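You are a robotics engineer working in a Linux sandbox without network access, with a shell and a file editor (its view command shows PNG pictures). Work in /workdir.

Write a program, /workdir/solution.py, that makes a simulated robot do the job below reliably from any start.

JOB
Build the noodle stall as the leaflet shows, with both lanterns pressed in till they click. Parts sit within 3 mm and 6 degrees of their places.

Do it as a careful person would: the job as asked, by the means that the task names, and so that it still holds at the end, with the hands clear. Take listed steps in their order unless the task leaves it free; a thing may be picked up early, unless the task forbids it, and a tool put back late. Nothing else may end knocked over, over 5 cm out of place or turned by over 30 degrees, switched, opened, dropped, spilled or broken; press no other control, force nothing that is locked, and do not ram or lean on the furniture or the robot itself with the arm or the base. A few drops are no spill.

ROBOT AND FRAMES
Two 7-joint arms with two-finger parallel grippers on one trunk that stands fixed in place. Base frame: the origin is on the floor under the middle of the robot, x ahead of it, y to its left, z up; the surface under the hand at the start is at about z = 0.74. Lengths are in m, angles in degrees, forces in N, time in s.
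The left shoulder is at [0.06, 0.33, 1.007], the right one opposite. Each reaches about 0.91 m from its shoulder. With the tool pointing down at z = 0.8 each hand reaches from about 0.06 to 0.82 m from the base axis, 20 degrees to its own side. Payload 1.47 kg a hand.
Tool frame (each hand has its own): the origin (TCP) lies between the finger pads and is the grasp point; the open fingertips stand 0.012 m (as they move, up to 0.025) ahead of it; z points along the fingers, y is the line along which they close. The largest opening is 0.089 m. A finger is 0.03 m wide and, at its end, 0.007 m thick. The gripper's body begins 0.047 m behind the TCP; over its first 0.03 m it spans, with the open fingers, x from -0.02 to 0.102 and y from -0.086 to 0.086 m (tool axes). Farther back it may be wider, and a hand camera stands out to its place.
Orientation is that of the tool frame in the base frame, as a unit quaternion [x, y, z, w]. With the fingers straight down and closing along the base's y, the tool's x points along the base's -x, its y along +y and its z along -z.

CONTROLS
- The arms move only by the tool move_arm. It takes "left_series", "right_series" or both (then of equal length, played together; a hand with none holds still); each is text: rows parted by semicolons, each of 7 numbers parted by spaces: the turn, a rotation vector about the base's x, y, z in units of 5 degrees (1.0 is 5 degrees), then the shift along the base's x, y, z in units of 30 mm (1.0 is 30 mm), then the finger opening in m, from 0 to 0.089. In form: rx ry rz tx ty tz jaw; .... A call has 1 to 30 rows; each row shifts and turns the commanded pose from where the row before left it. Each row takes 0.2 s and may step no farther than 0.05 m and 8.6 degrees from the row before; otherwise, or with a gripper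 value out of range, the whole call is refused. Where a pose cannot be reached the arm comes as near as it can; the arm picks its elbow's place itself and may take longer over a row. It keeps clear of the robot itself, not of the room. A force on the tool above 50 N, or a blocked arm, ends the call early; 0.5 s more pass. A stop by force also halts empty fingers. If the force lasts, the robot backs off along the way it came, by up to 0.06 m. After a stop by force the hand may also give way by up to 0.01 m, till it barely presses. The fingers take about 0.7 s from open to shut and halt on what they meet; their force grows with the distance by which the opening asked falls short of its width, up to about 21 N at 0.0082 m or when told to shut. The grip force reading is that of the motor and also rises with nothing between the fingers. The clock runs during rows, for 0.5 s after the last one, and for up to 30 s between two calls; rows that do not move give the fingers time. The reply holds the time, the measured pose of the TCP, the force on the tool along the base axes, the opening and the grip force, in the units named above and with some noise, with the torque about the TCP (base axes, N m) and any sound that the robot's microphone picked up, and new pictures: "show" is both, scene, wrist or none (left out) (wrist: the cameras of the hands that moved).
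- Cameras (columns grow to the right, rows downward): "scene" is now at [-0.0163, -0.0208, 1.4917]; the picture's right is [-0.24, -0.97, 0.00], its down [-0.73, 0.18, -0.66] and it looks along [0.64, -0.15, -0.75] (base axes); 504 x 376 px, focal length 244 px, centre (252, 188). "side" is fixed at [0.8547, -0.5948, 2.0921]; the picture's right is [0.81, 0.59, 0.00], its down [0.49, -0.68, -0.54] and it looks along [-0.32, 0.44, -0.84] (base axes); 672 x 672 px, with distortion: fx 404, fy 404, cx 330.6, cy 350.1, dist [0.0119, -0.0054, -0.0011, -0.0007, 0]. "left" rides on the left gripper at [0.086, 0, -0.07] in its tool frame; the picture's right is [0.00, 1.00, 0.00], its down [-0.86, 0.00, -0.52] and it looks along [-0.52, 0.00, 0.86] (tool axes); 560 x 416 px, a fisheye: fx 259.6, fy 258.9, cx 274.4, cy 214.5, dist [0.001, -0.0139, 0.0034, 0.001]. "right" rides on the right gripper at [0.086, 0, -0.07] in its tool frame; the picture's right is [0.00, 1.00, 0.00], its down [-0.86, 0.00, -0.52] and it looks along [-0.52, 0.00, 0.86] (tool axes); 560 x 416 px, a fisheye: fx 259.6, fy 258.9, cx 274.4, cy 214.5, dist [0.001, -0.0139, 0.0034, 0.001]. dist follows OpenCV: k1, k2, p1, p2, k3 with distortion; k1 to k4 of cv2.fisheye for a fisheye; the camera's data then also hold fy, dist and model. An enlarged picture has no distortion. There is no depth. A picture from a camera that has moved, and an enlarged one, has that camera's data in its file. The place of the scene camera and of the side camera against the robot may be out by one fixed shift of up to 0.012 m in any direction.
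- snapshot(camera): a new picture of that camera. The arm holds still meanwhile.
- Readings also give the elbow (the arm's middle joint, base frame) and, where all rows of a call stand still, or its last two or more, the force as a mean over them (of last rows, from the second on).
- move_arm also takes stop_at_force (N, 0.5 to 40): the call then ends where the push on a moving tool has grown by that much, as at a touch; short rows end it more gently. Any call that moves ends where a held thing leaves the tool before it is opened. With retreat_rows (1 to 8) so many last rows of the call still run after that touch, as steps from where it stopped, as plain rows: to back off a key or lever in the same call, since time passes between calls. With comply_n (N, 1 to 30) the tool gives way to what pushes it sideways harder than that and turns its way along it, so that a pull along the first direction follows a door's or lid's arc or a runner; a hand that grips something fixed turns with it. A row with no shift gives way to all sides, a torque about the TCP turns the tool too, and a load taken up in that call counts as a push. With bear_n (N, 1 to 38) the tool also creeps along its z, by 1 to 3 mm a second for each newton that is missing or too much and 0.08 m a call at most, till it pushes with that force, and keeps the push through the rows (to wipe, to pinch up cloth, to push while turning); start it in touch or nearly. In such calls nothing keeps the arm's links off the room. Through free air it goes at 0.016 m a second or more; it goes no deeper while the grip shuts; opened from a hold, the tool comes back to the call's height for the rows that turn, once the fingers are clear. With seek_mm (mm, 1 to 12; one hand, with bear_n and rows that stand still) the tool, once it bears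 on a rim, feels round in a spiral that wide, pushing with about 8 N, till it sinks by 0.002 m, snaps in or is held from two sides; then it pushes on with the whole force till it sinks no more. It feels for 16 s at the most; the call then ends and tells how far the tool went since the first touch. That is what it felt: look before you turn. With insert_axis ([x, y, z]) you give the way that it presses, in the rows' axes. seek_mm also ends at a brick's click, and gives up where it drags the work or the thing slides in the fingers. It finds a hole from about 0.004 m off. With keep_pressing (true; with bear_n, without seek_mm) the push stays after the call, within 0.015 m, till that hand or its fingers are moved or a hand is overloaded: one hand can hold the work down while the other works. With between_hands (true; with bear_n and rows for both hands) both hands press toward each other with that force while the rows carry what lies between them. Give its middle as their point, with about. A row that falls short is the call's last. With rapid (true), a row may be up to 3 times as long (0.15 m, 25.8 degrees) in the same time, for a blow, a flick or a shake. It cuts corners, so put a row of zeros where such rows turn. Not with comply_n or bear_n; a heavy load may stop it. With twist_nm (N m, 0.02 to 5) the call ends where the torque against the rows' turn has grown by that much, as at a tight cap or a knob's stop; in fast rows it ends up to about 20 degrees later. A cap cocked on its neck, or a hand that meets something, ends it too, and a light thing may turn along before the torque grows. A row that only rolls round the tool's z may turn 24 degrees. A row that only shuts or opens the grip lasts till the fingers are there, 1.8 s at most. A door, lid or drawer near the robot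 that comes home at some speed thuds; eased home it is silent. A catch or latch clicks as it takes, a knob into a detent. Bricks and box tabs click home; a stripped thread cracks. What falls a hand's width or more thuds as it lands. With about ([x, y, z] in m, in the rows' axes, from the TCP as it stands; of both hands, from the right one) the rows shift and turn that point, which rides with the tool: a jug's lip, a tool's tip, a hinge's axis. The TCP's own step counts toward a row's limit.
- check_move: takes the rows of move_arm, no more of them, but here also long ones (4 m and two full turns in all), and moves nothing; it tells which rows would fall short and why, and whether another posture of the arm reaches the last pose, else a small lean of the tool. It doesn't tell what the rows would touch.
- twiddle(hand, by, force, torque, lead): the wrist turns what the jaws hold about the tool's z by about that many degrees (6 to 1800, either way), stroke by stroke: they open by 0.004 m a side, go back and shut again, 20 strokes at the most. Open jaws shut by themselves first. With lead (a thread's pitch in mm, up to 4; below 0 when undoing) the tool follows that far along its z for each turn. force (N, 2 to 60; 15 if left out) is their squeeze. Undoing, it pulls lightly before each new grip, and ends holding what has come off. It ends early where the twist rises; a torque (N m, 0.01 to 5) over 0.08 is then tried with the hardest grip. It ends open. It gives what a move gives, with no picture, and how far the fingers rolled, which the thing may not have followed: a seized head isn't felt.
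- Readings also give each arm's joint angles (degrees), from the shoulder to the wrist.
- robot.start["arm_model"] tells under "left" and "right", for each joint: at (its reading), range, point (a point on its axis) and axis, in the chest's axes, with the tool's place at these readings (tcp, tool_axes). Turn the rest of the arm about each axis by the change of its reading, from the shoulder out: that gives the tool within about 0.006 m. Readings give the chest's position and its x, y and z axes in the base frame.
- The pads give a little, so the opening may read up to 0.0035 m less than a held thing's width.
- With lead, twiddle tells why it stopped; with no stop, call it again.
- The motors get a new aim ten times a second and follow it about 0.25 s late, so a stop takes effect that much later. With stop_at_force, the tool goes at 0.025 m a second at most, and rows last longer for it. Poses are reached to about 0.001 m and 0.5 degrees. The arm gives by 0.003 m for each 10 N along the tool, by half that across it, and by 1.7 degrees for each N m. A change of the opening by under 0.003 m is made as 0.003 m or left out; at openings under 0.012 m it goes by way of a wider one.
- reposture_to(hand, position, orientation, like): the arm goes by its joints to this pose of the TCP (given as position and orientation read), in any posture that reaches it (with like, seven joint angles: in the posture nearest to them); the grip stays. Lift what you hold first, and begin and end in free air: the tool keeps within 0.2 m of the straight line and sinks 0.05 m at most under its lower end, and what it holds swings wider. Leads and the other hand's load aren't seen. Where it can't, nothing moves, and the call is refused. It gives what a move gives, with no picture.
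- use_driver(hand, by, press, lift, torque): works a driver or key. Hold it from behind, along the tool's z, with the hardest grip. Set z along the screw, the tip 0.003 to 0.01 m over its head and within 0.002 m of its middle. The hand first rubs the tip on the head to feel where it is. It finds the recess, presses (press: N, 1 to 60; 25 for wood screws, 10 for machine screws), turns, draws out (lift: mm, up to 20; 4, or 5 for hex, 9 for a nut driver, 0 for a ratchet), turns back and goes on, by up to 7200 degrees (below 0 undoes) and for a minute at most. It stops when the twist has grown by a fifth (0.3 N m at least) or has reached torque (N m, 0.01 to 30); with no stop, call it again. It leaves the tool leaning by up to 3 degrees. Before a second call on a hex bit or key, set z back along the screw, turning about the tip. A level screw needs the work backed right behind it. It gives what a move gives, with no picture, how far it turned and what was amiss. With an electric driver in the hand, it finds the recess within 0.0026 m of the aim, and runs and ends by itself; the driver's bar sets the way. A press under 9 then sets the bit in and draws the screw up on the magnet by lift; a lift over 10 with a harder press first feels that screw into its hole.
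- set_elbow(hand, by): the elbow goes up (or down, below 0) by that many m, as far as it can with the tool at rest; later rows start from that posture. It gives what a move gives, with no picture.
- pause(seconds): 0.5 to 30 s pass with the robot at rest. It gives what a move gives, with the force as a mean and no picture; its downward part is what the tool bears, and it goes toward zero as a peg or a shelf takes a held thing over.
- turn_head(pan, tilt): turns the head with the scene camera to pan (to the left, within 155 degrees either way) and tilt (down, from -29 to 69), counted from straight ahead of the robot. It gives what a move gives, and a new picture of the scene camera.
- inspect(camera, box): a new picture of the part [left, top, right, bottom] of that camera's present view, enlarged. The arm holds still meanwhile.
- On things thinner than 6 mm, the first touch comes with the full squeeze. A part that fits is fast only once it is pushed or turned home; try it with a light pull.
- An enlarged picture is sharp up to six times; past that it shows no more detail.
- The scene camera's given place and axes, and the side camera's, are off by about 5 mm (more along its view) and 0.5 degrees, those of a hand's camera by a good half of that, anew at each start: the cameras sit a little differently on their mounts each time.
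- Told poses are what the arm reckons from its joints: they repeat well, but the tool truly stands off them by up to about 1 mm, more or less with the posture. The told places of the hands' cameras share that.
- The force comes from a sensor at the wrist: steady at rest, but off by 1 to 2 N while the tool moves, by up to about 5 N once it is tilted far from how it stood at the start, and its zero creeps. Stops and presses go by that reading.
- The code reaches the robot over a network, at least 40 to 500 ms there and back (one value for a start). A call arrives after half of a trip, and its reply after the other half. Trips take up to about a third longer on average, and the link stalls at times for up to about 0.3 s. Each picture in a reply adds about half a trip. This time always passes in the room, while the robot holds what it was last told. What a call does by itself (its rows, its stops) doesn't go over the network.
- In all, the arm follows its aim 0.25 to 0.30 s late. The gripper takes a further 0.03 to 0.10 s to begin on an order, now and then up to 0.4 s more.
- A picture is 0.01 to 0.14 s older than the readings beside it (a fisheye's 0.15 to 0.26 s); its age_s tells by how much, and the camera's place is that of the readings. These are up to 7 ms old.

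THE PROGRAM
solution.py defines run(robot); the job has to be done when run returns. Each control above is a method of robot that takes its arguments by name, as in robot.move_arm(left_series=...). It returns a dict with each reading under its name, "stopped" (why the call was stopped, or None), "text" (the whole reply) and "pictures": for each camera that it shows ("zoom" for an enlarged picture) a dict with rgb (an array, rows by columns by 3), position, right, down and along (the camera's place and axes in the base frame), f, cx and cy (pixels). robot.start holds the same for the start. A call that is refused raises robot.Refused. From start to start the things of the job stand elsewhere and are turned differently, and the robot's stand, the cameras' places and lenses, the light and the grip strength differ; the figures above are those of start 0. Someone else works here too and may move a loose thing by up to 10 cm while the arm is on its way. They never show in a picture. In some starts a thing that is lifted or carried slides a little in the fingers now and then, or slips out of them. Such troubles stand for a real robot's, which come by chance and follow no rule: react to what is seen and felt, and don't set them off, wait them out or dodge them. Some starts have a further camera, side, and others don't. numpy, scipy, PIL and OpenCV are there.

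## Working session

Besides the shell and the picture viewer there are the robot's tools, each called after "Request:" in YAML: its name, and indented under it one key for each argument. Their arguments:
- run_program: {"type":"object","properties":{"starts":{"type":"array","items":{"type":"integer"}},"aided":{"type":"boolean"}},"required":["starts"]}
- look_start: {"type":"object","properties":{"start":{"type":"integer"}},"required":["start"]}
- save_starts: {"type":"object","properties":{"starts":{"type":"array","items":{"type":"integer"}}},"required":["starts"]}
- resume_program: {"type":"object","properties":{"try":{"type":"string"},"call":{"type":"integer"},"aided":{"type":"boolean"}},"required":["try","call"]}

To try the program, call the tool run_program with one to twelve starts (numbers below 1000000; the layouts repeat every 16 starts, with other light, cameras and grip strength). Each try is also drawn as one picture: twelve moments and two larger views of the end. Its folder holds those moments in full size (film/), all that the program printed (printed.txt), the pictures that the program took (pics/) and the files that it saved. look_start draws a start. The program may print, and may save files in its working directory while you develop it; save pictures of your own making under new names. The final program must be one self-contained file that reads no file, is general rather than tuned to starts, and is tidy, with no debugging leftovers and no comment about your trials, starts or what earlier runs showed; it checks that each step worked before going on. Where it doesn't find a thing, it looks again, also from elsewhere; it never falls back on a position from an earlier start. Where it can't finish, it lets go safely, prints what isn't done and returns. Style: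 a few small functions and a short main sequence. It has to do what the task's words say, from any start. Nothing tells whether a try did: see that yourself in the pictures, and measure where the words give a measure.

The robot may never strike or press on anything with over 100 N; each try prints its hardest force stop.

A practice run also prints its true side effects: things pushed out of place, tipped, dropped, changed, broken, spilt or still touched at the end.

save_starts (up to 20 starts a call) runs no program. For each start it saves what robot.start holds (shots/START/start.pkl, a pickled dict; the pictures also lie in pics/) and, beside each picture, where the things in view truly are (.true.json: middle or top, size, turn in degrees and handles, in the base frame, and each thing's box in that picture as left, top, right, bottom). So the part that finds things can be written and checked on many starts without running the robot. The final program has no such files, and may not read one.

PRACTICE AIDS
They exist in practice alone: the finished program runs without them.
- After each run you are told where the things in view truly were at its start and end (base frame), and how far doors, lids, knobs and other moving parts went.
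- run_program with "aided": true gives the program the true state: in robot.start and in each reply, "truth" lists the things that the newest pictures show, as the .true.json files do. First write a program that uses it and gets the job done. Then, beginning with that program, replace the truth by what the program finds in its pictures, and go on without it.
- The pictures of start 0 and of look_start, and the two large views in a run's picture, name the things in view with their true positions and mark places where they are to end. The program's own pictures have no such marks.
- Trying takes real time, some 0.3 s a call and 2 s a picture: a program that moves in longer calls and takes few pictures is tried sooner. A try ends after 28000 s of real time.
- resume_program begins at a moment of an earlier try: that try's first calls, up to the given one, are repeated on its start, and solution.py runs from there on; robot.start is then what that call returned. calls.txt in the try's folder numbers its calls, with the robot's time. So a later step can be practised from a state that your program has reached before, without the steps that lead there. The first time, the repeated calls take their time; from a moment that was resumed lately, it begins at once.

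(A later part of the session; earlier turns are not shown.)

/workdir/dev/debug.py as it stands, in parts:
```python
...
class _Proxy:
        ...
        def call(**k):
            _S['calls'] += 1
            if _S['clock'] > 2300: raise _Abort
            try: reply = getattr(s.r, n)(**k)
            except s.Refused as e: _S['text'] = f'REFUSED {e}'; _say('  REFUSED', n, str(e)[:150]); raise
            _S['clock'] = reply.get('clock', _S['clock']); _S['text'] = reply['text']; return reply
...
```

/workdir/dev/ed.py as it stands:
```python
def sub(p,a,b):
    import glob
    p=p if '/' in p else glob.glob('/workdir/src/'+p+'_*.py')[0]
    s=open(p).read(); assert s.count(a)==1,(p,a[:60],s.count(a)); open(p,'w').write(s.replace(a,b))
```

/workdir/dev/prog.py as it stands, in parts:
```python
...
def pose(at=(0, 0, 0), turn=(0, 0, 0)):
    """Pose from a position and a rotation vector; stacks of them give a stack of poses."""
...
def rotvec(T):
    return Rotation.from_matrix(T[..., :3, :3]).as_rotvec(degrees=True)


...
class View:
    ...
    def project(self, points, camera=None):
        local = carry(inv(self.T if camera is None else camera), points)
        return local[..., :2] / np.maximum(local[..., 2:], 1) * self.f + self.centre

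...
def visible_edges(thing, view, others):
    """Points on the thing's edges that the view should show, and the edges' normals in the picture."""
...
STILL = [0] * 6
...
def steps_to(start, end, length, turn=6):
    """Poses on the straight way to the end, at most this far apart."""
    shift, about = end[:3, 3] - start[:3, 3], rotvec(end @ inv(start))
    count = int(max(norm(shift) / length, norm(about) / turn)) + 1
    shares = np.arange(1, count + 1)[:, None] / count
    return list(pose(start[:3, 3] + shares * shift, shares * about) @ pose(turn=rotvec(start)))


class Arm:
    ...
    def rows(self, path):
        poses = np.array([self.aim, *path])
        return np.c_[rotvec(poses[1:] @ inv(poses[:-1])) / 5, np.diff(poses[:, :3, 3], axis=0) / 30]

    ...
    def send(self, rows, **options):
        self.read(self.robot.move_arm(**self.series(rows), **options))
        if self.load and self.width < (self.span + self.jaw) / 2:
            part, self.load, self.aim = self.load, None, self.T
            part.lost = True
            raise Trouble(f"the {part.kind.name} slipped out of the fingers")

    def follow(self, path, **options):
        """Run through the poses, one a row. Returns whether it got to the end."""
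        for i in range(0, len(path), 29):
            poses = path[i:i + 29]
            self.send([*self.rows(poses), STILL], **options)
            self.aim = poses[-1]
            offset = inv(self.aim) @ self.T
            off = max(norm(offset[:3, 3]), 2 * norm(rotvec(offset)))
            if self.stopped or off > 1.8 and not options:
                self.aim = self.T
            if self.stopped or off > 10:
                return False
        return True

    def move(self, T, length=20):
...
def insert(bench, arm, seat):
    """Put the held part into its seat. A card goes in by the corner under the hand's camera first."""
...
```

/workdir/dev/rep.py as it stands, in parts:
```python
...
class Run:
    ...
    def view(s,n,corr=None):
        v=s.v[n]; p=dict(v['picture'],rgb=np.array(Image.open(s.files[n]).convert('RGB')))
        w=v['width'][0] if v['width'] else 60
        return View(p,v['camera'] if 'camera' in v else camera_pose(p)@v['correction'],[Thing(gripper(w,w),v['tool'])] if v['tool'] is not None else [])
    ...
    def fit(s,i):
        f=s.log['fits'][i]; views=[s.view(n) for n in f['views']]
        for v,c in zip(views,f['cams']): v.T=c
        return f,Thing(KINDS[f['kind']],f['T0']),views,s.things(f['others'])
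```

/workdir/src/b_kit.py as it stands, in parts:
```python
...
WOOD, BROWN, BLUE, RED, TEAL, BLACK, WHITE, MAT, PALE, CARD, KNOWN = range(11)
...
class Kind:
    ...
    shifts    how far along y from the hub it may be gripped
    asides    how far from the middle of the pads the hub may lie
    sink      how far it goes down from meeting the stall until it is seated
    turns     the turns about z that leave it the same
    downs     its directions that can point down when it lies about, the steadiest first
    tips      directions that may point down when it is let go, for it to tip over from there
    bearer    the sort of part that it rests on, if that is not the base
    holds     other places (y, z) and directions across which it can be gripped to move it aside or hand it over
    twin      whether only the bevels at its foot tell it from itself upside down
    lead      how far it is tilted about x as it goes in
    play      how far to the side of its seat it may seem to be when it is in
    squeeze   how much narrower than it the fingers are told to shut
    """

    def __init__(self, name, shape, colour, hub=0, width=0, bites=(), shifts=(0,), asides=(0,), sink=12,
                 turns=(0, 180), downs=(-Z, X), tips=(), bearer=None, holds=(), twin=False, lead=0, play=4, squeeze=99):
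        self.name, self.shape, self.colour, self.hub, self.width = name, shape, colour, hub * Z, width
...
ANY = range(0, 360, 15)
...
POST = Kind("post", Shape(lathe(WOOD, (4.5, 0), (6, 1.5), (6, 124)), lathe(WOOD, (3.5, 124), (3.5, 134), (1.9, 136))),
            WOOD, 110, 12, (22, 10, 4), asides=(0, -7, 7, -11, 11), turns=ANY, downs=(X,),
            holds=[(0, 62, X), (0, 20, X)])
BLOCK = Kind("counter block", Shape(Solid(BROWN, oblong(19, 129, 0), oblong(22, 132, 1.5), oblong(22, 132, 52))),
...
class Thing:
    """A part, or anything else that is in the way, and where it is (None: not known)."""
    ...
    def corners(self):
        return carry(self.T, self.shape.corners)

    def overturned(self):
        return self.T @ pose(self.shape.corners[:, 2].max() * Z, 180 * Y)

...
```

```bash
cd /workdir; cat src/g_job.py; cat dev/debug.py dev/build.py dev/rep.py dev/resume.py dev/st.py dev/ed.py
```

```text
# ---------------------------------------------------------------- the job

def choose(bench, kind, goal):
    """The best next transfer toward getting a part of that kind to the goal, and the part that it moves."""
    loose = [part for part in bench.parts if part.goal is None]
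    spare = [part for part in loose if part.kind is kind]
    for part in loose:
        if part.T is None or part.lost:
            bench.search(part)
    options = [(plan_direct(part, goal, bench.arms, bench.ground(part)), part) for part in spare]
    if all(move.cost > 12 for move, _ in options):
        options += [(plan_detour(part, goal, bench.arms, bench.base.T, bench.ground(part)), part) for part in spare]
    if all(move.cost > 35 for move, _ in options) and not kind.round:
        options += [(plan_handover(part, goal, bench.arms, bench.ground(part)), part) for part in spare]
    move, part = min(options, key=lambda option: option[0].cost)
    if move.arm:
        return move, part
    for other in blockers(bench, part, loose):
        place = bench.base.T @ next(place for sort, place in STEPS if sort is other.kind)
        move = plan_detour(other, place, bench.arms, bench.base.T, bench.ground(other))
        if move.arm:
            return move, other
    move = plan_drag(part, bench.arms, bench.ground(part), bench.floor)
    if move.arm:
        return move, part
    raise DeadEnd(f"there is no way to grip the {kind.name}")


def can_grip(bench, part, without):
    """Whether a hand could take hold of the part if these things were not there."""
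    start = Station(part.kind, part.T, makeshift_grips(part.kind), bench.ground(part, *without))
    return bool(plan_transfer(start, start, bench.arms).arm)


def blockers(bench, part, loose):
    """The loose parts that keep the hands from this one, nearest first."""
    near = sorted(loose, key=lambda other: norm(other.corners - part.hub, axis=1).min())[:7]
    near = [other for other in near if other is not part]
    if not can_grip(bench, part, near):
        return []
    for other in near[::-1]:
        rest = [each for each in near if each is not other]
        near = rest if can_grip(bench, part, rest) else near
    return near


def approach(bench, kind, goal):
    """Bring the open hand over the part to take next and make sure of it. Returns the part and its transfer."""
    for again in range(6):
        move, part = choose(bench, kind, goal)
        arm, before, least = move.arm, part.T, 0.5 - 0.03 * again if again or part.kind.round else 0.78
        if arm.twisted():
            bench.park(arm)
        arm.jaw = LOOKING_JAW
        part.failed_takes.append((arm, move.here))
        bench.travel(arm, raised(move.here, bench.headroom(arm, move.here, 45)), [move.here])
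        view = arm.look(part.corners)
        if measure(part, [view], bench.things(part), (STEADY, RESTING)) < least:
            part.T, part.lost = before, True
        elif part.kind.twin and part.origin is not None and upside_down(part, view, bench.things(part)):
            part.T = part.overturned()
        elif max(map(norm, part.error(before))) < 6:
            return part, move._replace(here=part.T @ inv(before) @ move.here)
        part.failed_takes.pop()
    raise Trouble(f"the {kind.name} does not stay in its place")


def take(part, move):
    """Grip the part as planned, and lift it. For one that lies flat or low, the fingertips first feel for the floor."""
    arm, here, flat = move.arm, move.here, not part.kind.round and abs(part.T[2, 0]) > 0.9
    low = move.grip.width < 14 and carry(here, fingertip(move.grip.width) * Z)[2] < part.corners[:, 2].min() + 7
    if flat and abs(here[2, 1]) < 0.05:
        here = pose(here[:3, 3], swing(here[:3, 1], here[:3, 1] * (1, 1, 0))) @ pose(turn=rotvec(here))
    way, gap = (here[:3, 2], 25) if abs(here[2, 1]) > 0.3 else (-Z, 15)
    entry, arm.jaw = pose(-gap * way) @ here, move.grip.opening
    arm.settle(raised(entry, max(arm.T[2, 3] - entry[2, 3], 5)), 0.6)

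    def left():
        return dot((here - arm.T)[:3, 3], way)

    if arm.lower(arm.aim[2, 3] - entry[2, 3], 6, 5) or arm.lower(left() + 7 * (flat or low), 5, 2, way):
        if left() > 2.5:
            raise Trouble(f"the fingers met something on the way to the {part.kind.name}")
        arm.move(pose(-max(1.5, fingertip(move.grip.width) - fingertip(arm.jaw) + 0.5) * way) @ arm.aim)
    clasp(part, move._replace(here=here))
    part.origin = part.T
    part.failed_takes.clear()
    arm.move(raised(arm.aim, 25), 4)


def clasp(part, move):
    """Shut the hand, which has come to its pose round the part, and see that it has hold of it."""
    arm, width, offset = move.arm, move.grip.width, inv(move.arm.T) @ move.here
    if abs(offset[1, 3]) > 2.5:
        raise Trouble(f"the hand does not get to the {part.kind.name}")
    arm.grip(max(width - part.kind.squeeze, 0))
    if not max(arm.jaw + 2, width - 3.5 if move.final else 0) < arm.width < width + 2:
        part.lost = True
        raise Trouble(f"the fingers missed the {part.kind.name}")
    arm.load, arm.span = part, arm.width
    arm.hold = pose(offset[:3, 3] * (1, 0, 1), rotvec(offset) * Y) @ inv(move.here) @ part.T


def drag(part, move):
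    """Set the shut fingers lightly on the part, and draw it along."""
    arm, part.lost = move.arm, True
    arm.grip(0)
    arm.settle(raised(move.here, 10), 0.6)
    if arm.lower(15, 3, 1):
        shift = (move.there - move.here)[:3, 3] * (1, 1, 0)
        arm.move(raised(arm.aim, -1.5))
        arm.lower(norm(shift), 10, 3, unit(shift))
    arm.move(raised(arm.aim, 30), 6)


def hand_over(bench, move):
    """Hold the part out, and let the other hand take it."""
    giver, taker, grip, part = move.arm, move.relay.arm, move.relay.grip, move.arm.load
    bench.travel(giver, move.there)
    taker.jaw, ground = LOOKING_JAW, bench.ground()
    waits = part.T @ grip.pose @ pose(np.outer(range(-60, -200, -20), Z))
    if not bench.steer(taker, waits[np.argmax(ground.rise(taker, waits, taker.outline()) < 0)], [move.relay.here]):
        raise Trouble(f"the {taker.side} hand cannot come to the other")
    try:
        taker.move(waits[0])
        measure(part, [giver.look(part.corners)], [taker.hand()], (HELD, SLID), giver.T)
        giver.hold = inv(giver.T) @ part.T
        if measure(part, [taker.look(part.corners)], [giver.hand()], [(4, 4, 4, 1.5, 1.5, 1.5)]) < 0.4:
            raise Trouble(f"the {part.kind.name} is not to be seen in the hand")
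        T, taker.jaw = part.T @ grip.pose, grip.opening + 6
        taker.settle(T @ pose(-30 * Z), 0.6)
        if taker.lower(30, 4, 3, T[:3, 2]):
            raise Trouble(f"the fingers met something on the way to the {part.kind.name}")
        clasp(part, move.relay._replace(here=T))
        x, y, _ = carry(part.origin, part.kind.hub)
        giver.load, part.origin = None, pose((x, y, bench.floor(None)), rotvec(move.relay.there @ taker.hold))
    finally:
        holder, free = (taker, giver) if taker.load else (giver, taker)
        free.grip(min(free.width + 2 * GAP, WIDEST_JAW))
        free.move(free.aim @ pose(-90 * Z), 8)
        bench.park(free)
        bench.busy = holder


def adapt(bench, kind, seat, views):
    """The seat, moved along with the parts that bear it as the pictures show them."""
    bearers = [part for part in bench.parts if part.kind is kind.bearer and part.goal is not None and part.kind.bearer]
    meant, found = [], []
    for part in bearers:
        seen = Thing(part.kind, part.T)
        if fit(seen, views, bench.things(part), STEADY) > 0.6 and seen.sits(part.goal):
            part.T = seen.T
        marks = part.kind.hub + np.outer(PAIR, 50 * Y)
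        meant.append(carry(part.aligned(part.goal), marks))
        found.append(carry(part.T, marks))
    if not bearers:
        return seat
    meant, found = np.concatenate(meant), np.concatenate(found)
    a, b = ((points - points.mean(0))[:, :2] @ (1, 1j) for points in (meant, found))
    return pose(found.mean(0), np.angle(np.vdot(a, b), deg=True) * Z) @ pose(-meant.mean(0)) @ seat


def sight(bench, arm, seat):
    """Measure how the part lies in the hand and where its seat is. Returns that seat."""
    part = arm.load
    views = bench.watch(arm, np.r_[part.corners, carry(seat, part.shape.corners)])
    if measure(part, views, bench.things(part), (HELD, SLID, SLID * (2, 1, 2, 1, 2, 1)), arm.T) < 0.4:
        raise Trouble(f"the {part.kind.name} is not to be seen in the hand")
    arm.hold = inv(arm.T) @ part.T
    return adapt(bench, part.kind, seat, views)


def push_home(arm, T):
    """From just over the seat, take the tool down to this pose. Returns whether the part went in."""
    kind = arm.load.kind

    def height():
        return arm.T[2, 3] - T[2, 3]

    arm.settle(raised(T, kind.sink + 5))
    if kind.bearer is POST and not (arm.dab(5) and arm.dab(7)):
        return False
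    arm.lower(height() + 4, 6, 1)
    if arm.jaw:
        arm.grip(0)
    if height() > (3 if kind is LANTERN else 1.5):
        arm.press(7)
    if not kind.bearer and height() > kind.sink - 2.5:
        arm.seek(3, 6)
    if kind is LANTERN:
        return height() < 6.5 and (arm.press(20) or arm.press(28) or height() < 0.8)
    return height() < 2.5


def insert(bench, arm, seat):
    """Put the held part into its seat. A card goes in by the corner under the hand's camera first."""
    part, kind, sink = arm.load, arm.load.kind, arm.load.kind.sink
    T, lead = seat @ inv(arm.hold), -kind.lead * np.sign(arm.hold[0, 1]) * X
    bench.travel(arm, raised(T, bench.headroom(arm, T, sink + 15)), [T])
    for aside in (0, 0, -0.6, 0.6, -1.2, 1.2, -0.3, 0.3):
        T = sight(bench, arm, seat) @ pose(aside * X, lead) @ inv(arm.hold)
        height = arm.aim[2, 3] - T[2, 3]
        if height > sink + 25:
            arm.move(raised(T, height))
            if arm.lower(height - sink - 15, 6, 5):
                raise Trouble(f"the {part.kind.name} met something over its place")
            T = sight(bench, arm, seat) @ pose(aside * X, lead) @ inv(arm.hold)
        if push_home(arm, T) and (kind is LANTERN or part.sits(sight(bench, arm, seat))):
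            return
        arm.move(raised(arm.aim, T[2, 3] + sink + 8 - arm.T[2, 3]), 3)
    raise Trouble(f"the {part.kind.name} does not go in")


def let_go(bench, arm):
    """Open the hand and take it up clear of the part. The tall wall is first stood upright between loose fingers."""
    kind, arm.load, opening = arm.load.kind, None, min(max(arm.span + 2 * GAP, 16), WIDEST_JAW)
    arm.grip(opening)
    if kind is MENU:
        arm.grip(arm.span + 2)
        arm.grip(opening)
    arm.move(raised(arm.aim, 20), 4)
    arm.move(raised(arm.aim, bench.headroom(arm, arm.aim, 20)))
    arm.grip(LOOKING_JAW)


def set_down(bench, arm, T):
    """Put the held part down on the mat, with the tool in about this pose."""
    bench.travel(arm, raised(T, bench.headroom(arm, T, 20)), [T])
    arm.settle(arm.aim, 0.8)
    arm.lower(arm.T[2, 3] - T[2, 3] - 4, 6, 5) or arm.lower(16, 4, 1)
    arm.load.lost = True
    let_go(bench, arm)


def back_off(bench):
    """After a mishap: take the working hand straight up, and put what it holds back where it came from."""
    arm = bench.busy
    if arm:
        arm.aim = arm.T
        if not arm.load and arm.width > arm.jaw + 1.5:
            arm.grip(min(max(arm.width + 6, 16), WIDEST_JAW))
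        arm.follow(steps_to(arm.aim, raised(arm.aim, bench.headroom(arm, arm.aim, 30)), 6))
        if arm.load:
            with suppress(Trouble):
                set_down(bench, arm, raised(arm.load.origin, 3) @ inv(arm.hold))


def advance(bench, kind, goal):
    """Make one move toward getting a part of that kind to the goal. Returns whether one sits there now."""
    part, move = approach(bench, kind, goal)
    if not move.grip:
        drag(part, move)
        return False
    take(part, move)
    if move.relay:
        hand_over(bench, move)
        move = move.relay
    arm = move.arm
    if not move.final:
        part.detours += 1
        set_down(bench, arm, move.there)
        return False
    part.failed_puts.append((arm, move.there))
    insert(bench, arm, Thing(kind, move.there @ arm.hold).aligned(goal))
    let_go(bench, arm)
    part.lost = fit(part, bench.watch(arm, part.corners), bench.things(part), STEADY) < 0.5
    if kind is LANTERN or not part.lost and part.sits(goal):
        part.T, part.goal, part.lost = part.T if kind.bearer else part.aligned(goal), goal, False
    return part.goal is goal


def build_in(bench, kind, goal):
    for _ in range(12):
        try:
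            if advance(bench, kind, goal):
                return
        except Trouble as trouble:
            print(f"Trying again: {trouble}.")
            back_off(bench)
    raise DeadEnd(f"the {kind.name} could not be put in")


def prepare(bench):
    bench.find_base()
    bench.find_leaflet()
    for rank, arm in enumerate(sorted(bench.arms, key=lambda arm: norm(arm.shoulder - bench.base.hub))):
        bench.calibrate(arm, rank == 0)
    bench.survey()


def unfinished(bench):
    """The leaflet's steps that are still to do."""
    steps = [(kind, goal if bench.base.T is None else bench.base.T @ goal) for kind, goal in STEPS]
    return [(kind, goal) for kind, goal in steps
            if not any(part.kind is kind and np.array_equal(part.goal, goal) for part in bench.parts)]


def build(bench):
    for kind, goal in unfinished(bench):
        build_in(bench, kind, goal)


def withdraw(bench):
    """Lay down what is still held, and take the working hand away from the stall."""
    with suppress(Trouble):
        back_off(bench)
    with suppress(Trouble):
        if bench.busy:
            bench.park(bench.busy)


def run(robot):
    bench = Bench(robot)
    try:
        prepare(bench)
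        build(bench)
    except (Trouble, DeadEnd) as reason:
        print(f"Stopping: {reason}.")
    withdraw(bench)
    missing = [kind.name for kind, _ in unfinished(bench)]
    print(f"Not put in: {', '.join(missing)}." if missing else "The stall is built.")
# ======================================================= DEVELOPMENT ONLY
import pickle, time, traceback, base64
np.set_printoptions(precision=2, suppress=True, linewidth=200)
_LOG = dict(views=[], fits=[], finds=[], states=[]); _S = dict(clock=0, t0=time.time(), bench=None, depth=0, zoom=0, calls=0)
_F = []
def _say(*a):
    if not _F: _F.append(open('debug.txt', 'w'))
    print(f"[{_S['clock']:.0f}|{_S['calls']}]", *a, file=_F[0], flush=True)
def _rel(T):
    B = _S['bench'].base.T
    T = T if B is None else inv(B) @ T
    return f"{T[:3,3].round(1)} tilt {min(angle(T[:3,2],Z),angle(T[:3,2],-Z)):.1f} yaw {np.degrees(np.arctan2(T[1,0],T[0,0])):.1f}"
def _off(part, goal):
    G = part.aligned(goal); return f"foot {(part.T - G)[:3, 3]} rot {rotvec(part.T @ inv(G))}"
def _wrap(owner, name):
    def deco(f):
        old = owner[name] if isinstance(owner, dict) else getattr(owner, name)
        new = lambda *a, **k: f(old, *a, **k)
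        owner.__setitem__(name, new) if isinstance(owner, dict) else setattr(owner, name, new)
    return deco
_G = globals()
class _Abort(BaseException): pass
class _Proxy:
    def __init__(s, r): s.r, s.start, s.Refused = r, r.start, r.Refused
    def __getattr__(s, n):
        def call(**k):
            _S['calls'] += 1
            if _S['clock'] > 2300: raise _Abort
            try: reply = getattr(s.r, n)(**k)
            except s.Refused as e: _S['text'] = f'REFUSED {e}'; _say('  REFUSED', n, str(e)[:150]); raise
            _S['clock'] = reply.get('clock', _S['clock']); _S['text'] = reply['text']; return reply
        return call
def _state(things): return [(t.kind.name, t.T.copy()) for t in things if t.T is not None]
def _slim(p): return {k: (v.shape if k == 'rgb' else np.asarray(v).tolist()) for k, v in p.items()}
def _fat(p): return dict(p, rgb=np.zeros(p['rgb']))
def _dump(b):
    arms = [{k: (_slim(v) if k == 'lens' else b.parts.index(v) if k == 'load' and v else v) for k, v in vars(a).items() if k not in ('robot', 'reply')} for a in b.arms]
    return pickle.dumps(dict(arms=arms, busy=b.busy and b.busy.side, head=(_slim(b.head.lens), b.head.drift), base=b.base.T, leaflet=b.leaflet.T, parts=[(p.T, p.goal, p.lost) for p in b.parts], origins=[p.origin for p in b.parts], calls=_S['calls']))
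def _restore(robot, data):
    d = pickle.loads(data); b = Bench.__new__(Bench); b.head, b.arms = Head.__new__(Head), []; vars(b.head).update(robot=robot, lens=_fat(d['head'][0]), drift=d['head'][1])
    b.base, b.leaflet, b.parts = Thing(BASE, d['base']), Thing(LEAFLET, d['leaflet']), [Thing(k) for k, _ in PACKED]
    for p, (T, goal, *lost) in zip(b.parts, d['parts']): p.T, p.goal, p.lost = T, goal, any(lost)
    for p, T in zip(b.parts, d.get('origins', ())): p.origin = T
    for a in d['arms']:
        arm = Arm.__new__(Arm); arm.bias = a['force']; arm.span = a['width']; arm.joints = np.array([0, 0, 0, 0, 0, 90, 0]); arm.turn_sign = 1 if a['side'] == 'right' else -1; vars(arm).update(a, robot=robot, lens=_fat(a['lens']), load=None if a['load'] is None else b.parts[a['load']]); b.arms.append(arm)
    b.busy = next((a for a in b.arms if a.side == d['busy']), None); _S.update(bench=b, calls=d['calls']); return b
def _mark(label, *extra): _LOG['states'].append((_S['calls'], label, _dump(_S['bench']), extra))
@_wrap(Bench, '__init__')
def _(old, s, robot): _S['bench'] = s; old(s, robot)
@_wrap(Arm, 'read')
def _(old, s, reply):
    old(s, reply); s.reply = reply
    extra = [l for l in reply['text'].split('\n') if not l.startswith(('clock', 'left_', 'right_', 'chest', 'head', 'stopped')) and 'joints allow' not in l]
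    if reply['stopped'] and 'as was asked' not in reply['stopped'] or extra: _say('    !', (reply['stopped'] or '').split('hand): ')[-1][:110], '|', ' / '.join(extra)[:200])
@_wrap(Arm, 'follow')
def _(old, s, path, **k):
    ok = old(s, path, **k); d = (s.T - path[-1])[:3, 3]
    if ok and not k and norm(d) > 1.8: _say('      off by', d, s.reply[s.side + '_joint angles'])
    if not ok and not k: _say('    follow failed', s.side, 'want', _rel(path[-1]), 'at', _rel(s.T), s.reply[s.side + '_joint angles'], s.force)
    return ok
@_wrap(Arm, 'reaches')
def _(old, s, path):
    r = old(s, path)
    if not r and _S.get('nr') != _S['calls'] - 1: _say('      no reach', _S.get('text', '').replace('\n', ' ')[:150])
    if not r: _S['nr'] = _S['calls']
    return r
@_wrap(Bench, 'travel')
def _(old, s, arm, *a):
    old(s, arm, *a); j = np.array(arm.reply[arm.side + '_joint angles'])
    if arm.load or abs(j[[0, 2, 4]]).max() > 110 or j[5] < 15: _say('      joints', arm.side, j.round())
@_wrap(Arm, 'lift_elbow')
def _(old, s):
    T = s.T; j = s.reply[s.side + '_joint angles'] if hasattr(s, 'reply') else 0; old(s)
    if norm((s.T - T)[:3, 3]) > 1.5 or T is not s.T and 'reach' in s.text: _say('      elbow moved tool', (s.T - T)[:3, 3], j, s.reply[s.side + '_joint angles'])
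@_wrap(Arm, 'lower')
def _(old, s, distance, force, *a):
    z = s.T[2, 3]; r = old(s, distance, force, *a)
    if r or s.load: _say(f'    lower {distance:.1f} F{force}: went {z - s.T[2, 3]:.1f} hit {r} f {s.force}', s.load and _rel(s.load.T) or '')
    return r
@_wrap(Arm, 'seek')
def _(old, s, *a):
    T = s.T; r = old(s, *a); _say('    seek', a, 'went', (s.T - T)[:3, 3], 'f', s.force, s.load and _rel(s.load.T) or ''); return r
@_wrap(Arm, 'press')
def _(old, s, *a):
    T = s.T; r = old(s, *a); _say('    press', a, 'went', (s.T - T)[:3, 3], 'f', s.force, s.load and _rel(s.load.T) or ''); return r
@_wrap(Arm, 'relax')
def _(old, s, *a):
    T, f = s.T, s.force; r = old(s, *a)
    if s.T is not T: _say('      relax from f', f, 'went', (s.T - T)[:3, 3], rotvec(s.T @ inv(T)))
@_wrap(Arm, 'grip')
def _(old, s, w):
    old(s, w)
    if w < s.width - 1.5 or w == 0: _say('    shut', s.side, f'{s.width:.1f}', _rel(s.T), 'roll', round(s.roll), 'f', s.force)
@_wrap(Arm, 'correct')
def _(old, s, change):
    T = _S['bench'].base.T; old(s, change); d = (change @ T - T)[:3, 3]
    if norm(d) > 1.5: _say('    corrected', s.side, d, rotvec(change))
@_wrap(_G, 'enlarge')
def _(old, robot, camera, *a):
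    p = old(robot, camera, *a); p['n'] = _S['zoom']; p['call'] = _S['calls']; _S['zoom'] += 1; return p
@_wrap(View, '__init__')
def _(old, s, picture, *a):
    old(s, picture, *a); s.n = picture.get('n')
    b = _S['bench']; arm = b.busy or b.arms[0]
    _LOG['views'].append(dict(picture={k: v for k, v in picture.items() if k != 'rgb'}, camera=s.T, tool=arm.T, width=[round(arm.width)]))
@_wrap(_G, 'fit')
def _(old, thing, views, others, spread, *a, **k):
    T0 = thing.T.copy(); cams = [v.T.copy() for v in views]; r = old(thing, views, others, spread, *a, **k)
    if not _S['depth']:
        _LOG['fits'].append(dict(kind=thing.kind.name, T0=T0, T=thing.T.copy(), views=[v.n for v in views], cams=cams, others=_state(others), spread=spread, a=a, k=k, r=r))
        d = carry(thing.T, thing.kind.hub) - carry(T0, thing.kind.hub)
        if r < 0.62 or thing.kind is not BASE and (norm(d) > 0.6 or norm(rotvec(thing.T @ inv(T0))) > 1.2):
            _say(f"  fit#{len(_LOG['fits'])-1}", thing.kind.name, [v.n for v in views], f"{r:.2f}", 'moved', d.round(1), rotvec(thing.T @ inv(T0)).round(1))
    return r
@_wrap(Bench, 'find')
def _(old, s, thing, views, *a):
    others = _state(s.things(thing)); _S['depth'] += 1
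    try: r = old(s, thing, views, *a)
    finally: _S['depth'] -= 1
    _LOG['finds'].append(dict(kind=thing.kind.name, T=thing.T, views=[v.n for v in views], others=others))
    _say(f"  find#{len(_LOG['finds'])-1}", thing.kind.name, views[-1].n, r and _rel(thing.T)); return r
@_wrap(_G, 'best_fit')
def _(old, *a):
    _S['depth'] += 1
    try: return old(*a)
    finally: _S['depth'] -= 1
@_wrap(Bench, 'calibrate')
def _(old, s, arm, *a):
    old(s, arm, *a); _say('calibrated', arm.side, arm.correction[:3, 3], rotvec(arm.correction), 'base', s.base.T[:3, 3], rotvec(s.base.T))
@_wrap(_G, 'build_in')
def _(old, b, kind, goal):
    _say('STEP', kind.name, _rel(goal)); _mark('step')
    try: old(b, kind, goal)
    except DeadEnd as e:
        _say('  DEADEND', e); print('DEADEND', e)
        if b.busy and b.busy.load or not _G.get('_GO_ON'): raise
        _S['skipped'] = _S.get('skipped', 0) + 1
        if _S['skipped'] > 2: raise
    for part in b.parts:
        if part.goal is goal: _say('  DONE', kind.name, _off(Thing(kind, _LOG['fits'][-1]['T']), goal))
@_wrap(_G, 'insert')
def _(old, b, arm, seat, *a):
    _mark('insert', seat); return old(b, arm, seat, *a)
@_wrap(_G, 'back_off')
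def _(old, b, *a):
    old(b, *a); _mark('mishap')
@_wrap(_G, 'choose')
def _(old, *a):
    t = time.time(); m, part = old(*a)
    if m.cost > 9 or not m.final: _say('  plan', part.kind.name, _rel(part.T), f'cost {m.cost:.1f} final {m.final} {time.time() - t:.0f}s')
    return m, part
@_wrap(Arm, 'untwist')
def _(old, s):
    j = s.joints; old(s); _say('      untwist', s.side, j.round(), s.joints.round())
@_wrap(_G, 'sight')
def _(old, b, arm, seat):
    r = old(b, arm, seat); _say('  sight', _off(arm.load, r), '| seat', (r - seat)[:3, 3] if arm.load.kind.bearer else ''); return r
@_wrap(Trouble, '__init__')
def _(old, s, *a):
    old(s, *a); _say('  TROUBLE', *a); _S['troubles'] = _S.get('troubles', 0) + 1
    if _S['troubles'] > 7: raise _Abort
@_wrap(_G, 'run')
def _(old, robot):
    try: (_G.get('_resumed') or old)(_Proxy(robot))
    except (Trouble, DeadEnd) as e: print("ENDED", e)
    except _Abort: print("ABORTED")
    except Exception: print(traceback.format_exc()[-900:])
    finally:
        _LOG['end'] = _state(_S['bench'].things()) if _S['bench'].base.T is not None else []
        pickle.dump(_LOG, open('log.pkl', 'wb')); _say('end', f"{time.time()-_S['t0']:.0f}s real")
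import sys,glob
s=''.join(open(f).read() for f in sorted(glob.glob('/workdir/src/*.py')))
open('/workdir/dev/prog.py','w').write(s)
for extra in sys.argv[1:]: s+='\n\n'+open(f'/workdir/dev/{extra}.py').read()
open('/workdir/solution.py','w').write(s)
compile(s,'solution.py','exec'); print(len(s.splitlines()),'lines')

import runpy; runpy.run_path('/workdir/solution.py')
import sys,glob,pickle,time,re; sys.path.insert(0,'/workdir/dev')
import prog as P; from prog import *; from show import *
from PIL import Image
np.set_printoptions(precision=2,suppress=True,linewidth=200)
PL=[(465,-152),(365,-52),(415,-2),(315,-52),(415,-152),(265,-202),(365,-152),(415,-102),(415,-102),(365,-102),(265,-202),(365,-202),(365,-152),(415,-152),(315,-102),(415,-52)]
KINDS={k.name:k for k in vars(P).values() if isinstance(k,Kind)}; KINDS['base']=BASE; KINDS['hand']=gripper(10,10)
class R: pass
class Run:
    def __init__(s,name):
        s.dir=sorted(glob.glob(f'/workdir/runs/*{name}'))[-1]; s.log=pickle.load(open(s.dir+'/log.pkl','rb')); s.start=int(s.dir.split('start')[-1])
        s.files=sorted(glob.glob(s.dir+'/pics/*zoom.png'),key=lambda f:int(re.findall(r'(\d+)_zoom',f)[0])); s.v={v['picture']['n']:v for v in s.log['views']}; s.files=s.files[len(s.files)-len(s.v):]
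        s.true=pose((*(np.array(PL[s.start%16])+(210.2,-4.7)),767))
    def view(s,n,corr=None):
        v=s.v[n]; p=dict(v['picture'],rgb=np.array(Image.open(s.files[n]).convert('RGB')))
        w=v['width'][0] if v['width'] else 60
        return View(p,v['camera'] if 'camera' in v else camera_pose(p)@v['correction'],[Thing(gripper(w,w),v['tool'])] if v['tool'] is not None else [])
    def things(s,L): return [Thing(KINDS[n],T) for n,T in L]
    def fit(s,i):
        f=s.log['fits'][i]; views=[s.view(n) for n in f['views']]
        for v,c in zip(views,f['cams']): v.T=c
        return f,Thing(KINDS[f['kind']],f['T0']),views,s.things(f['others'])
# usage: resume.py RUN CALL [script]: builds solution.py to go on from the state marked at that call
import sys,glob,pickle,base64,subprocess
d=sorted(glob.glob(f'/workdir/runs/*{sys.argv[1]}'))[-1]; L=pickle.load(open(d+'/log.pkl','rb'))
c,label,data,extra=[s for s in L['states'] if s[0]==int(sys.argv[2])][-1]
body=open(f'/workdir/dev/{sys.argv[3]}.py').read() if len(sys.argv)>3 else '''
def _go(b, label, extra):
    if label == 'insert':
        part = b.busy.load; goal = min((b.base.T @ g for k, g in STEPS if k is part.kind), key=lambda g: norm(g[:3, 3] - extra[0][:3, 3])); insert(b, b.busy, Thing(part.kind, extra[0]).aligned(goal)); let_go(b, b.busy); part.goal = goal
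    build(b)
'''
open('/workdir/dev/_r.py','w').write(body+f"\ndef _resumed(robot):\n    _go(_restore(robot, base64.b64decode({base64.b64encode(data)!r})), {label!r}, pickle.loads(base64.b64decode({base64.b64encode(pickle.dumps(extra))!r})))\n")
subprocess.run(['python3','/workdir/dev/build.py','debug','_r'],check=True); print(d.split('/')[-1],c,label)
# load a marked state offline: from st import *; b,label,extra=load('017_start15',590)
import sys,glob,pickle,runpy
G=runpy.run_path('/workdir/dev/_dbg.py') if False else None
src=''.join(open(f).read() for f in sorted(glob.glob('/workdir/src/*.py')))+'\n'+open('/workdir/dev/debug.py').read().replace("open('debug.txt', 'w')","__import__('sys').stdout")
exec(compile(src,'prog','exec'),globals())
_rel=globals()['_rel']
__all__=[k for k in globals() if not k.startswith('__')]+['load']
def load(run,call=None):
    d=sorted(glob.glob(f'/workdir/runs/*{run}'))[-1]; L=pickle.load(open(d+'/log.pkl','rb'))
    c,label,data,extra=[s for s in L['states'] if call is None or s[0]==call][-1]
    return _restore(None,data),label,extra
def sub(p,a,b):
    import glob
    p=p if '/' in p else glob.glob('/workdir/src/'+p+'_*.py')[0]
    s=open(p).read(); assert s.count(a)==1,(p,a[:60],s.count(a)); open(p,'w').write(s.replace(a,b))
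```

```bash
cd /workdir; grep -n -B3 -A4 "follow failed" runs/045_start78/debug.txt | cut -c1-230 | head -70; cat dev/fits.py dev/show.py dev/s_one.py
```

```text
361-[1283|734]   fit#402 gable beam [267, 268, 269, 270] 0.80 moved [-0.9 -0.4 -0.1] [-0.5 -0.  -0. ]
362-[1283|734]   DONE gable beam foot [-0.08  0.49  0.23] rot [-0.24  0.01 -0.02]
363-[1283|734] STEP gable beam [  0. -80. 112.] tilt 0.0 yaw 90.0
364:[1292|736]     follow failed right want [-232.1 -400.9  271.9] tilt 20.0 yaw -120.0 at [-222.  -403.8  272.2] tilt 20.0 yaw -120.0 [-51.2, -31.6, -2.1, 135.0, 17.6, 84.8, 65.4] [-0.5  1.1 -0.2]
365-[1292|736]   TROUBLE the right arm did not get through
366:[1305|741]     follow failed left want [-215.5 -247.    73.5] tilt 20.0 yaw 79.5 at [-217.8    3.6  136.9] tilt 19.2 yaw 89.3 [-25.3, 7.6, 84.1, 133.2, 5.8, 30.1, 141.3] [-0.1  0.2  0.3]
367-[1305|741]   TROUBLE the left arm did not get through
368-[1307|742]   plan gable beam [-216.3 -251.4  -17.8] tilt 0.0 yaw -10.5 cost 9.3 final True 0s
369-[1318|747]   fit#403 gable beam [271] 0.18 moved [ 0.2 -0.4  0.2] [ 0.2 -0.1  0.5]
370-[1318|747]   fit#404 gable beam [271] 0.20 moved [-0.9 -0.3 -0.2] [-0.2  0.2 -0.7]
--
436-[1514|864]   fit#482 roof [315, 316, 317, 318] 0.90 moved [-2.1  0.5 -1. ] [ 0.  -0.1  0.1]
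437-[1514|864]   DONE roof foot [-0.54  0.66  0.77] rot [ 0.12 -0.09 -0.16]
438-[1514|864] STEP sign [  0.   -0.  174.3] tilt 0.0 yaw -0.0
439:[1524|866]     follow failed left want [-257.4  624.5  270.9] tilt 20.1 yaw 112.4 at [-226.9  523.3  266.4] tilt 17.3 yaw 79.5 [-12.4, -45.8, -15.8, 143.8, 6.0, 81.6, 55.2] [0.1 0.9 0.2]
440-[1524|866]   TROUBLE the left arm did not get through
441:[1538|871]     follow failed right want [-211.   300.    71.7] tilt 0.0 yaw -90.0 at [-224.6  208.6  104.2] tilt 0.3 yaw -93.8 [-50.5, -36.4, 102.9, 117.9, 41.4, 60.2, 126.8] [-0.6  1.  -0.5]
442-[1538|871]   TROUBLE the right arm did not get through
443-[1550|876]       joints right [-91. -32. 150. 100.  19.  53. -38.]
444-[1550|877]   fit#483 sign [319] 0.90 moved [-0.6  1.2  0. ] [-0.1  0.2  1.1]
445-[1550|877]   fit#484 sign [319] 0.92 moved [-0.   0.7 -0.3] [ 0.5 -0.  -0. ]
# fits.py RUN cols i j k ...: overlays of the last view of these fits (append v for all views, z for a crop on the part)
from rep import *
r=Run(sys.argv[1]); ims=[]
for a in sys.argv[3:]:
    f,t,views,others=r.fit(int(re.sub(r'\D','',a))); t.T=f['T']
    for v in (views if 'v' in a else views[-1:]):
        im=overlay(P,v,[t]+[o for o in others if o.kind is BASE and 'b' in a],others+[t],f"{a} {f['kind']} {f['r']:.2f}",gamma=0.6)
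        ims.append(im)
sheet(ims,int(sys.argv[2]),sc=float(__import__('os').environ.get('SC',1)))
import numpy as np,cv2
from PIL import Image
LUT=np.array([(230,170,60),(120,60,30),(40,90,255),(255,0,0),(0,200,180),(0,0,0),(255,255,255),(70,110,80),(200,190,160),(0,0,0),(255,0,255)],np.uint8)
def sheet(ims,cols,out='/workdir/v.png',sc=1):
    h=max(i.shape[0] for i in ims); w=max(i.shape[1] for i in ims)
    W=np.zeros((h*((len(ims)+cols-1)//cols),w*cols,3),np.uint8)
    for k,i in enumerate(ims): W[k//cols*h:k//cols*h+i.shape[0],k%cols*w:k%cols*w+i.shape[1]]=i
    if sc!=1: W=cv2.resize(W,None,fx=sc,fy=sc,interpolation=cv2.INTER_AREA)
    Image.fromarray(W).save(out)
def overlay(P,view,things,others=(),label='',gamma=0.8,sc=1):
    im=(255*(view.rgb/255)**gamma).astype(np.uint8)
    if sc!=1: im=cv2.resize(im,None,fx=sc,fy=sc,interpolation=cv2.INTER_CUBIC)
    for t in things:
        if t.T is None: continue
        pts,_=P.visible_edges(t,view,[o for o in others if o is not t])
        for u in (view.project(pts)+.5)*sc-.5: im[int(round(u[1])),int(round(u[0]))]=(0,255,255); im[int(round(u[1]))+1,int(round(u[0]))]=(0,255,255)
    cv2.putText(im,label,(4,14),0,.5,(255,0,255))
    return im
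def _go(b, label, extra):
    kind, goal = unfinished(b)[0]; build_in(b, kind, goal)
```

```bash
cd /workdir; grep -n "STEP post\|TROUBLE\|find#\|plan \|DONE post\|end " runs/045_start75/debug.txt | cut -c1-170 | tail -32; cd dev; python3 fits.py 045_start75 2 268
```

```text
24:[167|79]   find#8 stool 20 [ 100.9 -173.4  -26.3] tilt 0.5 yaw -5.0
25:[167|79]   find#9 pot 20 [-203.3 -235.1  -18.1] tilt 0.4 yaw 13.2
104:[425|221]   find#10 menu wall 82 False
105:[434|224]   find#11 menu wall 83 False
106:[439|227]   find#12 menu wall 84 [-115.   299.9  -18.1] tilt 0.1 yaw 0.3
121:[505|266]   find#13 window wall 99 [-164.6  347.   -17.2] tilt 2.3 yaw -0.1
142:[578|311]   find#14 window wall 118 [-161.4  343.2  -15. ] tilt 6.6 yaw 0.2
160:[636|351] STEP post [ 48.  80. -12.] tilt 0.0 yaw -0.0
164:[667|362]   TROUBLE the post slipped out of the fingers
165:[676|366]   find#15 post 137 [  52.9 -222.2  -16.7] tilt 2.0 yaw 0.2
169:[702|376]   TROUBLE the post slipped out of the fingers
170:[711|380]   find#16 post 139 [  43.9 -429.4  -11.8] tilt 89.5 yaw 1.3
187:[771|417]   DONE post foot [-0.02 -0.36  0.16] rot [-0.06  0.11 -0.05]
188:[771|417] STEP post [ 48. -80. -12.] tilt 0.0 yaw -0.0
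207:[824|452]   DONE post foot [0.08 1.36 0.6 ] rot [ 0.56 -0.17 -0.08]
208:[824|452] STEP post [-48.  80. -12.] tilt 0.0 yaw -0.0
226:[877|489]   DONE post foot [ 0.05  0.21 -1.29] rot [ 0.33  0.13 -0.09]
227:[877|489] STEP post [-48. -80. -12.] tilt 0.0 yaw -0.0
228:[877|489]   plan post [  43.9 -429.4  -11.8] tilt 89.5 yaw 1.3 cost 13.1 final True 29s
320:[1232|636]   TROUBLE the post does not go in
323:[1258|649]   find#17 post 228 [  45.6 -425.4   -8.7] tilt 89.5 yaw -6.1
324:[1258|649]   plan post [  45.6 -425.4   -8.7] tilt 89.5 yaw -6.1 cost 11.1 final True 6s
417:[1569|782]   TROUBLE the post does not go in
421:[1592|794]   find#18 post 266 [  43.6 -422.2  -10.4] tilt 89.3 yaw 2.2
422:[1592|794]   plan post [  43.6 -422.2  -10.4] tilt 89.3 yaw 2.2 cost 12.5 final True 19s
512:[1907|920]   TROUBLE the post does not go in
518:[1933|933]   find#19 post 304 [  39.5 -421.   -11.8] tilt 87.8 yaw 10.8
519:[1933|933]   plan post [  39.5 -421.   -11.8] tilt 87.8 yaw 10.8 cost 13.8 final True 18s
612:[2266|1074]   TROUBLE the post does not go in
619:[2296|1087]   find#20 post 342 [  40.5 -423.3   -9.3] tilt 88.6 yaw 3.9
620:[2296|1087]   plan post [  40.5 -423.3   -9.3] tilt 88.6 yaw 3.9 cost 15.5 final True 17s
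621:[2314|1090] end 3627s real
```

View /workdir/v.png

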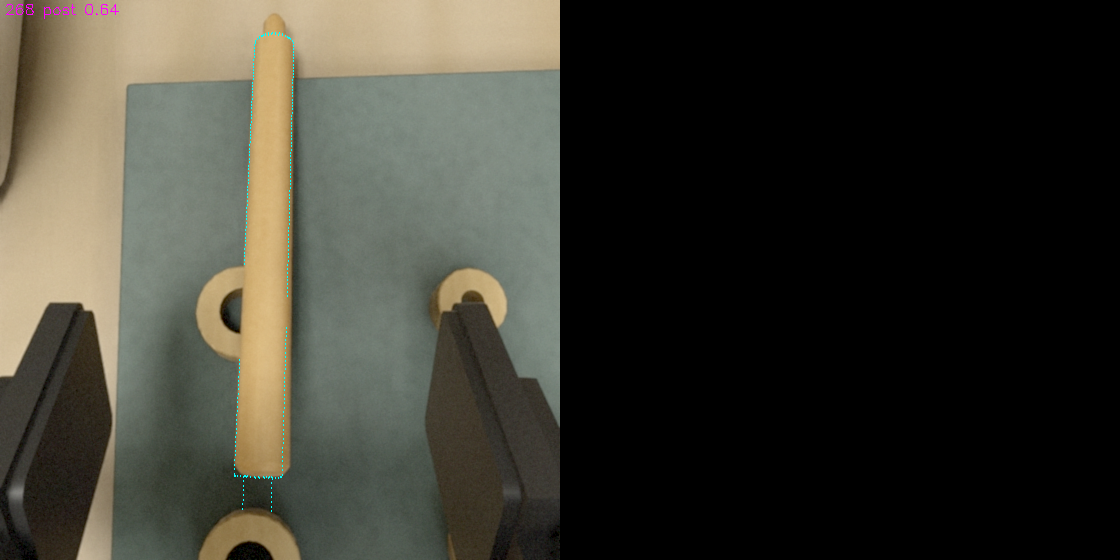

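```bash
cd /workdir/dev; cat > /tmp/e1.py <<'EOF'
from ed import sub
sub('b',"""            WOOD, 110, 12, (22, 10, 4), asides=(0, -7, 7, -11, 11), turns=ANY, downs=(X,),
            holds=[(0, 62, X), (0, 20, X)])""","""            WOOD, 110, 12, (22, 10, 4), asides=(0, -7, 7, -11, 11), turns=ANY, downs=(X,),
            holds=[(0, 62, X), (0, 20, X)], twin=True)""")
sub('b',"whether only the bevels at its foot tell it from itself upside down","whether only small edges at its ends tell it from itself upside down")
sub('b',"return self.T @ pose(self.shape.corners[:, 2].max() * Z, 180 * Y)","return self.T @ pose(self.shape.solids[0].corners[:, 2].max() * Z, 180 * Y)")
sub('d','''    def follow(self, path, **options):
        """Run through the poses, one a row. Returns whether it got to the end."""
        for i in range(0, len(path), 29):
            poses = path[i:i + 29]
            self.send([*self.rows(poses), STILL], **options)
            self.aim = poses[-1]
            offset = inv(self.aim) @ self.T
            off = max(norm(offset[:3, 3]), 2 * norm(rotvec(offset)))
            if self.stopped or off > 1.8 and not options:
                self.aim = self.T
            if self.stopped or off > 10:
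                return False
        return True
''','''    def play(self, poses, **options):
        """Run through the poses in one call. Returns how far from the last one the tool ends (inf: it was stopped)."""
        self.send([*self.rows(poses), STILL], **options)
        offset = inv(poses[-1]) @ self.T
        off = np.inf if self.stopped else max(norm(offset[:3, 3]), 2 * norm(rotvec(offset)))
        self.aim = self.T if self.stopped or off > 1.8 and not options else poses[-1]
        return off

    def follow(self, path, **options):
        """Run through the poses, one a row, and let a lagging arm catch up. Returns whether it got to the end."""
        while path:
            path = steps_to(self.aim, path[0], 40, 8) + path[1:]
            poses, path = path[:29], path[29:]
            off = self.play(poses, **options)
            if 10 < off < 60 and not options and norm(self.force) < 10:
                off = self.play(steps_to(self.aim, poses[-1], 10))
            if off > 10:
                return False
        return True
''')
EOF
python3 /tmp/e1.py; python3 build.py debug
cat > /tmp/t1.py <<'EOF'
import sys; sys.path.insert(0,'/workdir/dev')
from rep import *
def strengths(thing, view, others):
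    edges = [visible_edges(Thing(thing.kind, T), view, others) for T in (thing.T, thing.overturned())]
    pixels, s = [view.project(points) for points, _ in edges], []
    for own, other, (_, normals) in zip(pixels, pixels[::-1], edges):
        telling = norm(own[:, None] - other, axis=2).min(1) > 3
        contrast = view.contrast(own, normals, 1).max(1)[telling]
        s.append((round(float(np.sum(contrast / (contrast + 6)) / (len(contrast) + 1)),2),len(contrast)))
    return s
import os
for d in sorted(glob.glob('/workdir/runs/04[1-5]*')):
    if not os.path.exists(d+'/log.pkl'): continue
    try: r=Run(d.split('/')[-1])
    except Exception as e: continue
    out=[]
    for i,f in enumerate(r.log['fits']):
        if f['kind']=='post' and len(f['views'])==1 and f['r']>0.45:
            try: f,t,views,others=r.fit(i)
            except Exception as e: continue
            t.T=f['T']; s=strengths(t,views[0],others); lying=abs(t.T[2,2])<0.8
            if lying or s[1][0]>s[0][0]-0.1: out.append((i,'L' if lying else 'U',s))
    if out: print(d.split('/')[-1],out)
EOF
python3 /tmp/t1.py 2>&1 | cut -c1-600
```

```text
1934 lines
041_start55 [(236, 'L', [(0.76, 81), (0.32, 71)]), (237, 'L', [(0.77, 81), (0.32, 71)])]
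041_start64 [(233, 'L', [(0.69, 130), (0.34, 90)]), (234, 'L', [(0.69, 131), (0.34, 91)]), (235, 'L', [(0.75, 81), (0.25, 79)]), (236, 'L', [(0.75, 81), (0.25, 79)])]
045_start71 [(203, 'L', [(0.78, 83), (0.26, 79)]), (204, 'L', [(0.79, 82), (0.26, 79)]), (226, 'L', [(0.82, 46), (0.45, 65)]), (227, 'L', [(0.82, 46), (0.45, 65)]), (228, 'L', [(0.79, 97), (0.3, 79)]), (229, 'L', [(0.8, 98), (0.29, 76)]), (230, 'L', [(0.79, 96), (0.29, 77)]), (231, 'L', [(0.79, 98), (0.29, 79)])]
045_start74 [(194, 'U', [(0.39, 168), (0.32, 122)]), (250, 'L', [(0.57, 86), (0.3, 85)]), (251, 'L', [(0.58, 84), (0.29, 85)]), (252, 'L', [(0.58, 86), (0.29, 86)]), (253, 'L', [(0.66, 84), (0.26, 84)]), (256, 'L', [(0.49, 75), (0.55, 88)]), (257, 'L', [(0.49, 74), (0.53, 90)]), (258, 'L', [(0.47, 83), (0.5, 96)]), (259, 'L', [(0.47, 83), (0.49, 100)]), (260, 'L', [(0.27, 165), (0.47, 102)]), (261, 'L', [(0.28, 165), (0.49, 102)]), (262, 'L', [(0.27, 166), (0.49, 103)]), (263, 'L', [(0.29, 163), (0.5, 103)]), (264, 'L', [(0.73, 73), (0.26, 102)]), (265, 'L', [(0.73, 71), (0.25, 99)]), (266, 'L
045_start75 [(266, 'L', [(0.47, 93), (0.27, 70)]), (267, 'L', [(0.59, 81), (0.24, 66)]), (268, 'L', [(0.58, 83), (0.24, 67)]), (269, 'L', [(0.58, 83), (0.24, 66)]), (335, 'L', [(0.63, 62), (0.36, 60)]), (336, 'L', [(0.64, 63), (0.34, 63)]), (337, 'L', [(0.64, 62), (0.34, 63)]), (338, 'L', [(0.64, 62), (0.34, 63)]), (416, 'L', [(0.55, 61), (0.3, 61)]), (417, 'L', [(0.55, 63), (0.3, 62)]), (418, 'L', [(0.61, 59), (0.26, 60)]), (419, 'L', [(0.61, 59), (0.27, 62)]), (485, 'L', [(0.48, 96), (0.3, 76)]), (486, 'L', [(0.52, 97), (0.29, 79)]), (487, 'L', [(0.52, 98), (0.31, 80)]), (488, 'L', [(0.52, 9
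045_start78 [(161, 'U', [(0.27, 164), (0.25, 115)]), (165, 'U', [(0.35, 170), (0.29, 114)]), (169, 'U', [(0.34, 168), (0.27, 116)]), (171, 'U', [(0.36, 140), (0.33, 110)]), (173, 'U', [(0.4, 165), (0.41, 109)]), (175, 'U', [(0.49, 156), (0.4, 110)]), (176, 'U', [(0.49, 156), (0.4, 110)])]Traceback (most recent call last):
  File "/tmp/e1.py", line 1, in <module>
    from ed import sub
ModuleNotFoundError: No module named 'ed'
```

```bash
cd /workdir/dev; export PYTHONPATH=/workdir/dev; python3 /tmp/e1.py && python3 build.py debug; python3 /tmp/t1.py 2>&1 | sed 's/, [0-9]*)/)/g; s/[(),]//g; s/'"'"'//g' | cut -c1-900
```

```text
1940 lines
Traceback most recent call last:
  File "/tmp/t1.py" line 2 in <module>
    from rep import *
  File "/workdir/dev/rep.py" line 2 in <module>
    import prog as P; from prog import *; from show import *
    ^^^^^^^^^^^^^^^^
  File "/workdir/dev/prog.py" line 12 in <module>
    import cv2
ModuleNotFoundError: No module named cv2Traceback (most recent call last):
  File "/workdir/dev/build.py", line 8, in <module>
    import runpy; runpy.run_path('/workdir/solution.py')
                  ~~~~~~~~~~~~~~^^^^^^^^^^^^^^^^^^^^^^^^
  File "<frozen runpy>", line 294, in run_path
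  File "<frozen runpy>", line 98, in _run_module_code
  File "<frozen runpy>", line 88, in _run_code
  File "/workdir/solution.py", line 12, in <module>
    import cv2
ModuleNotFoundError: No module named 'cv2'
```

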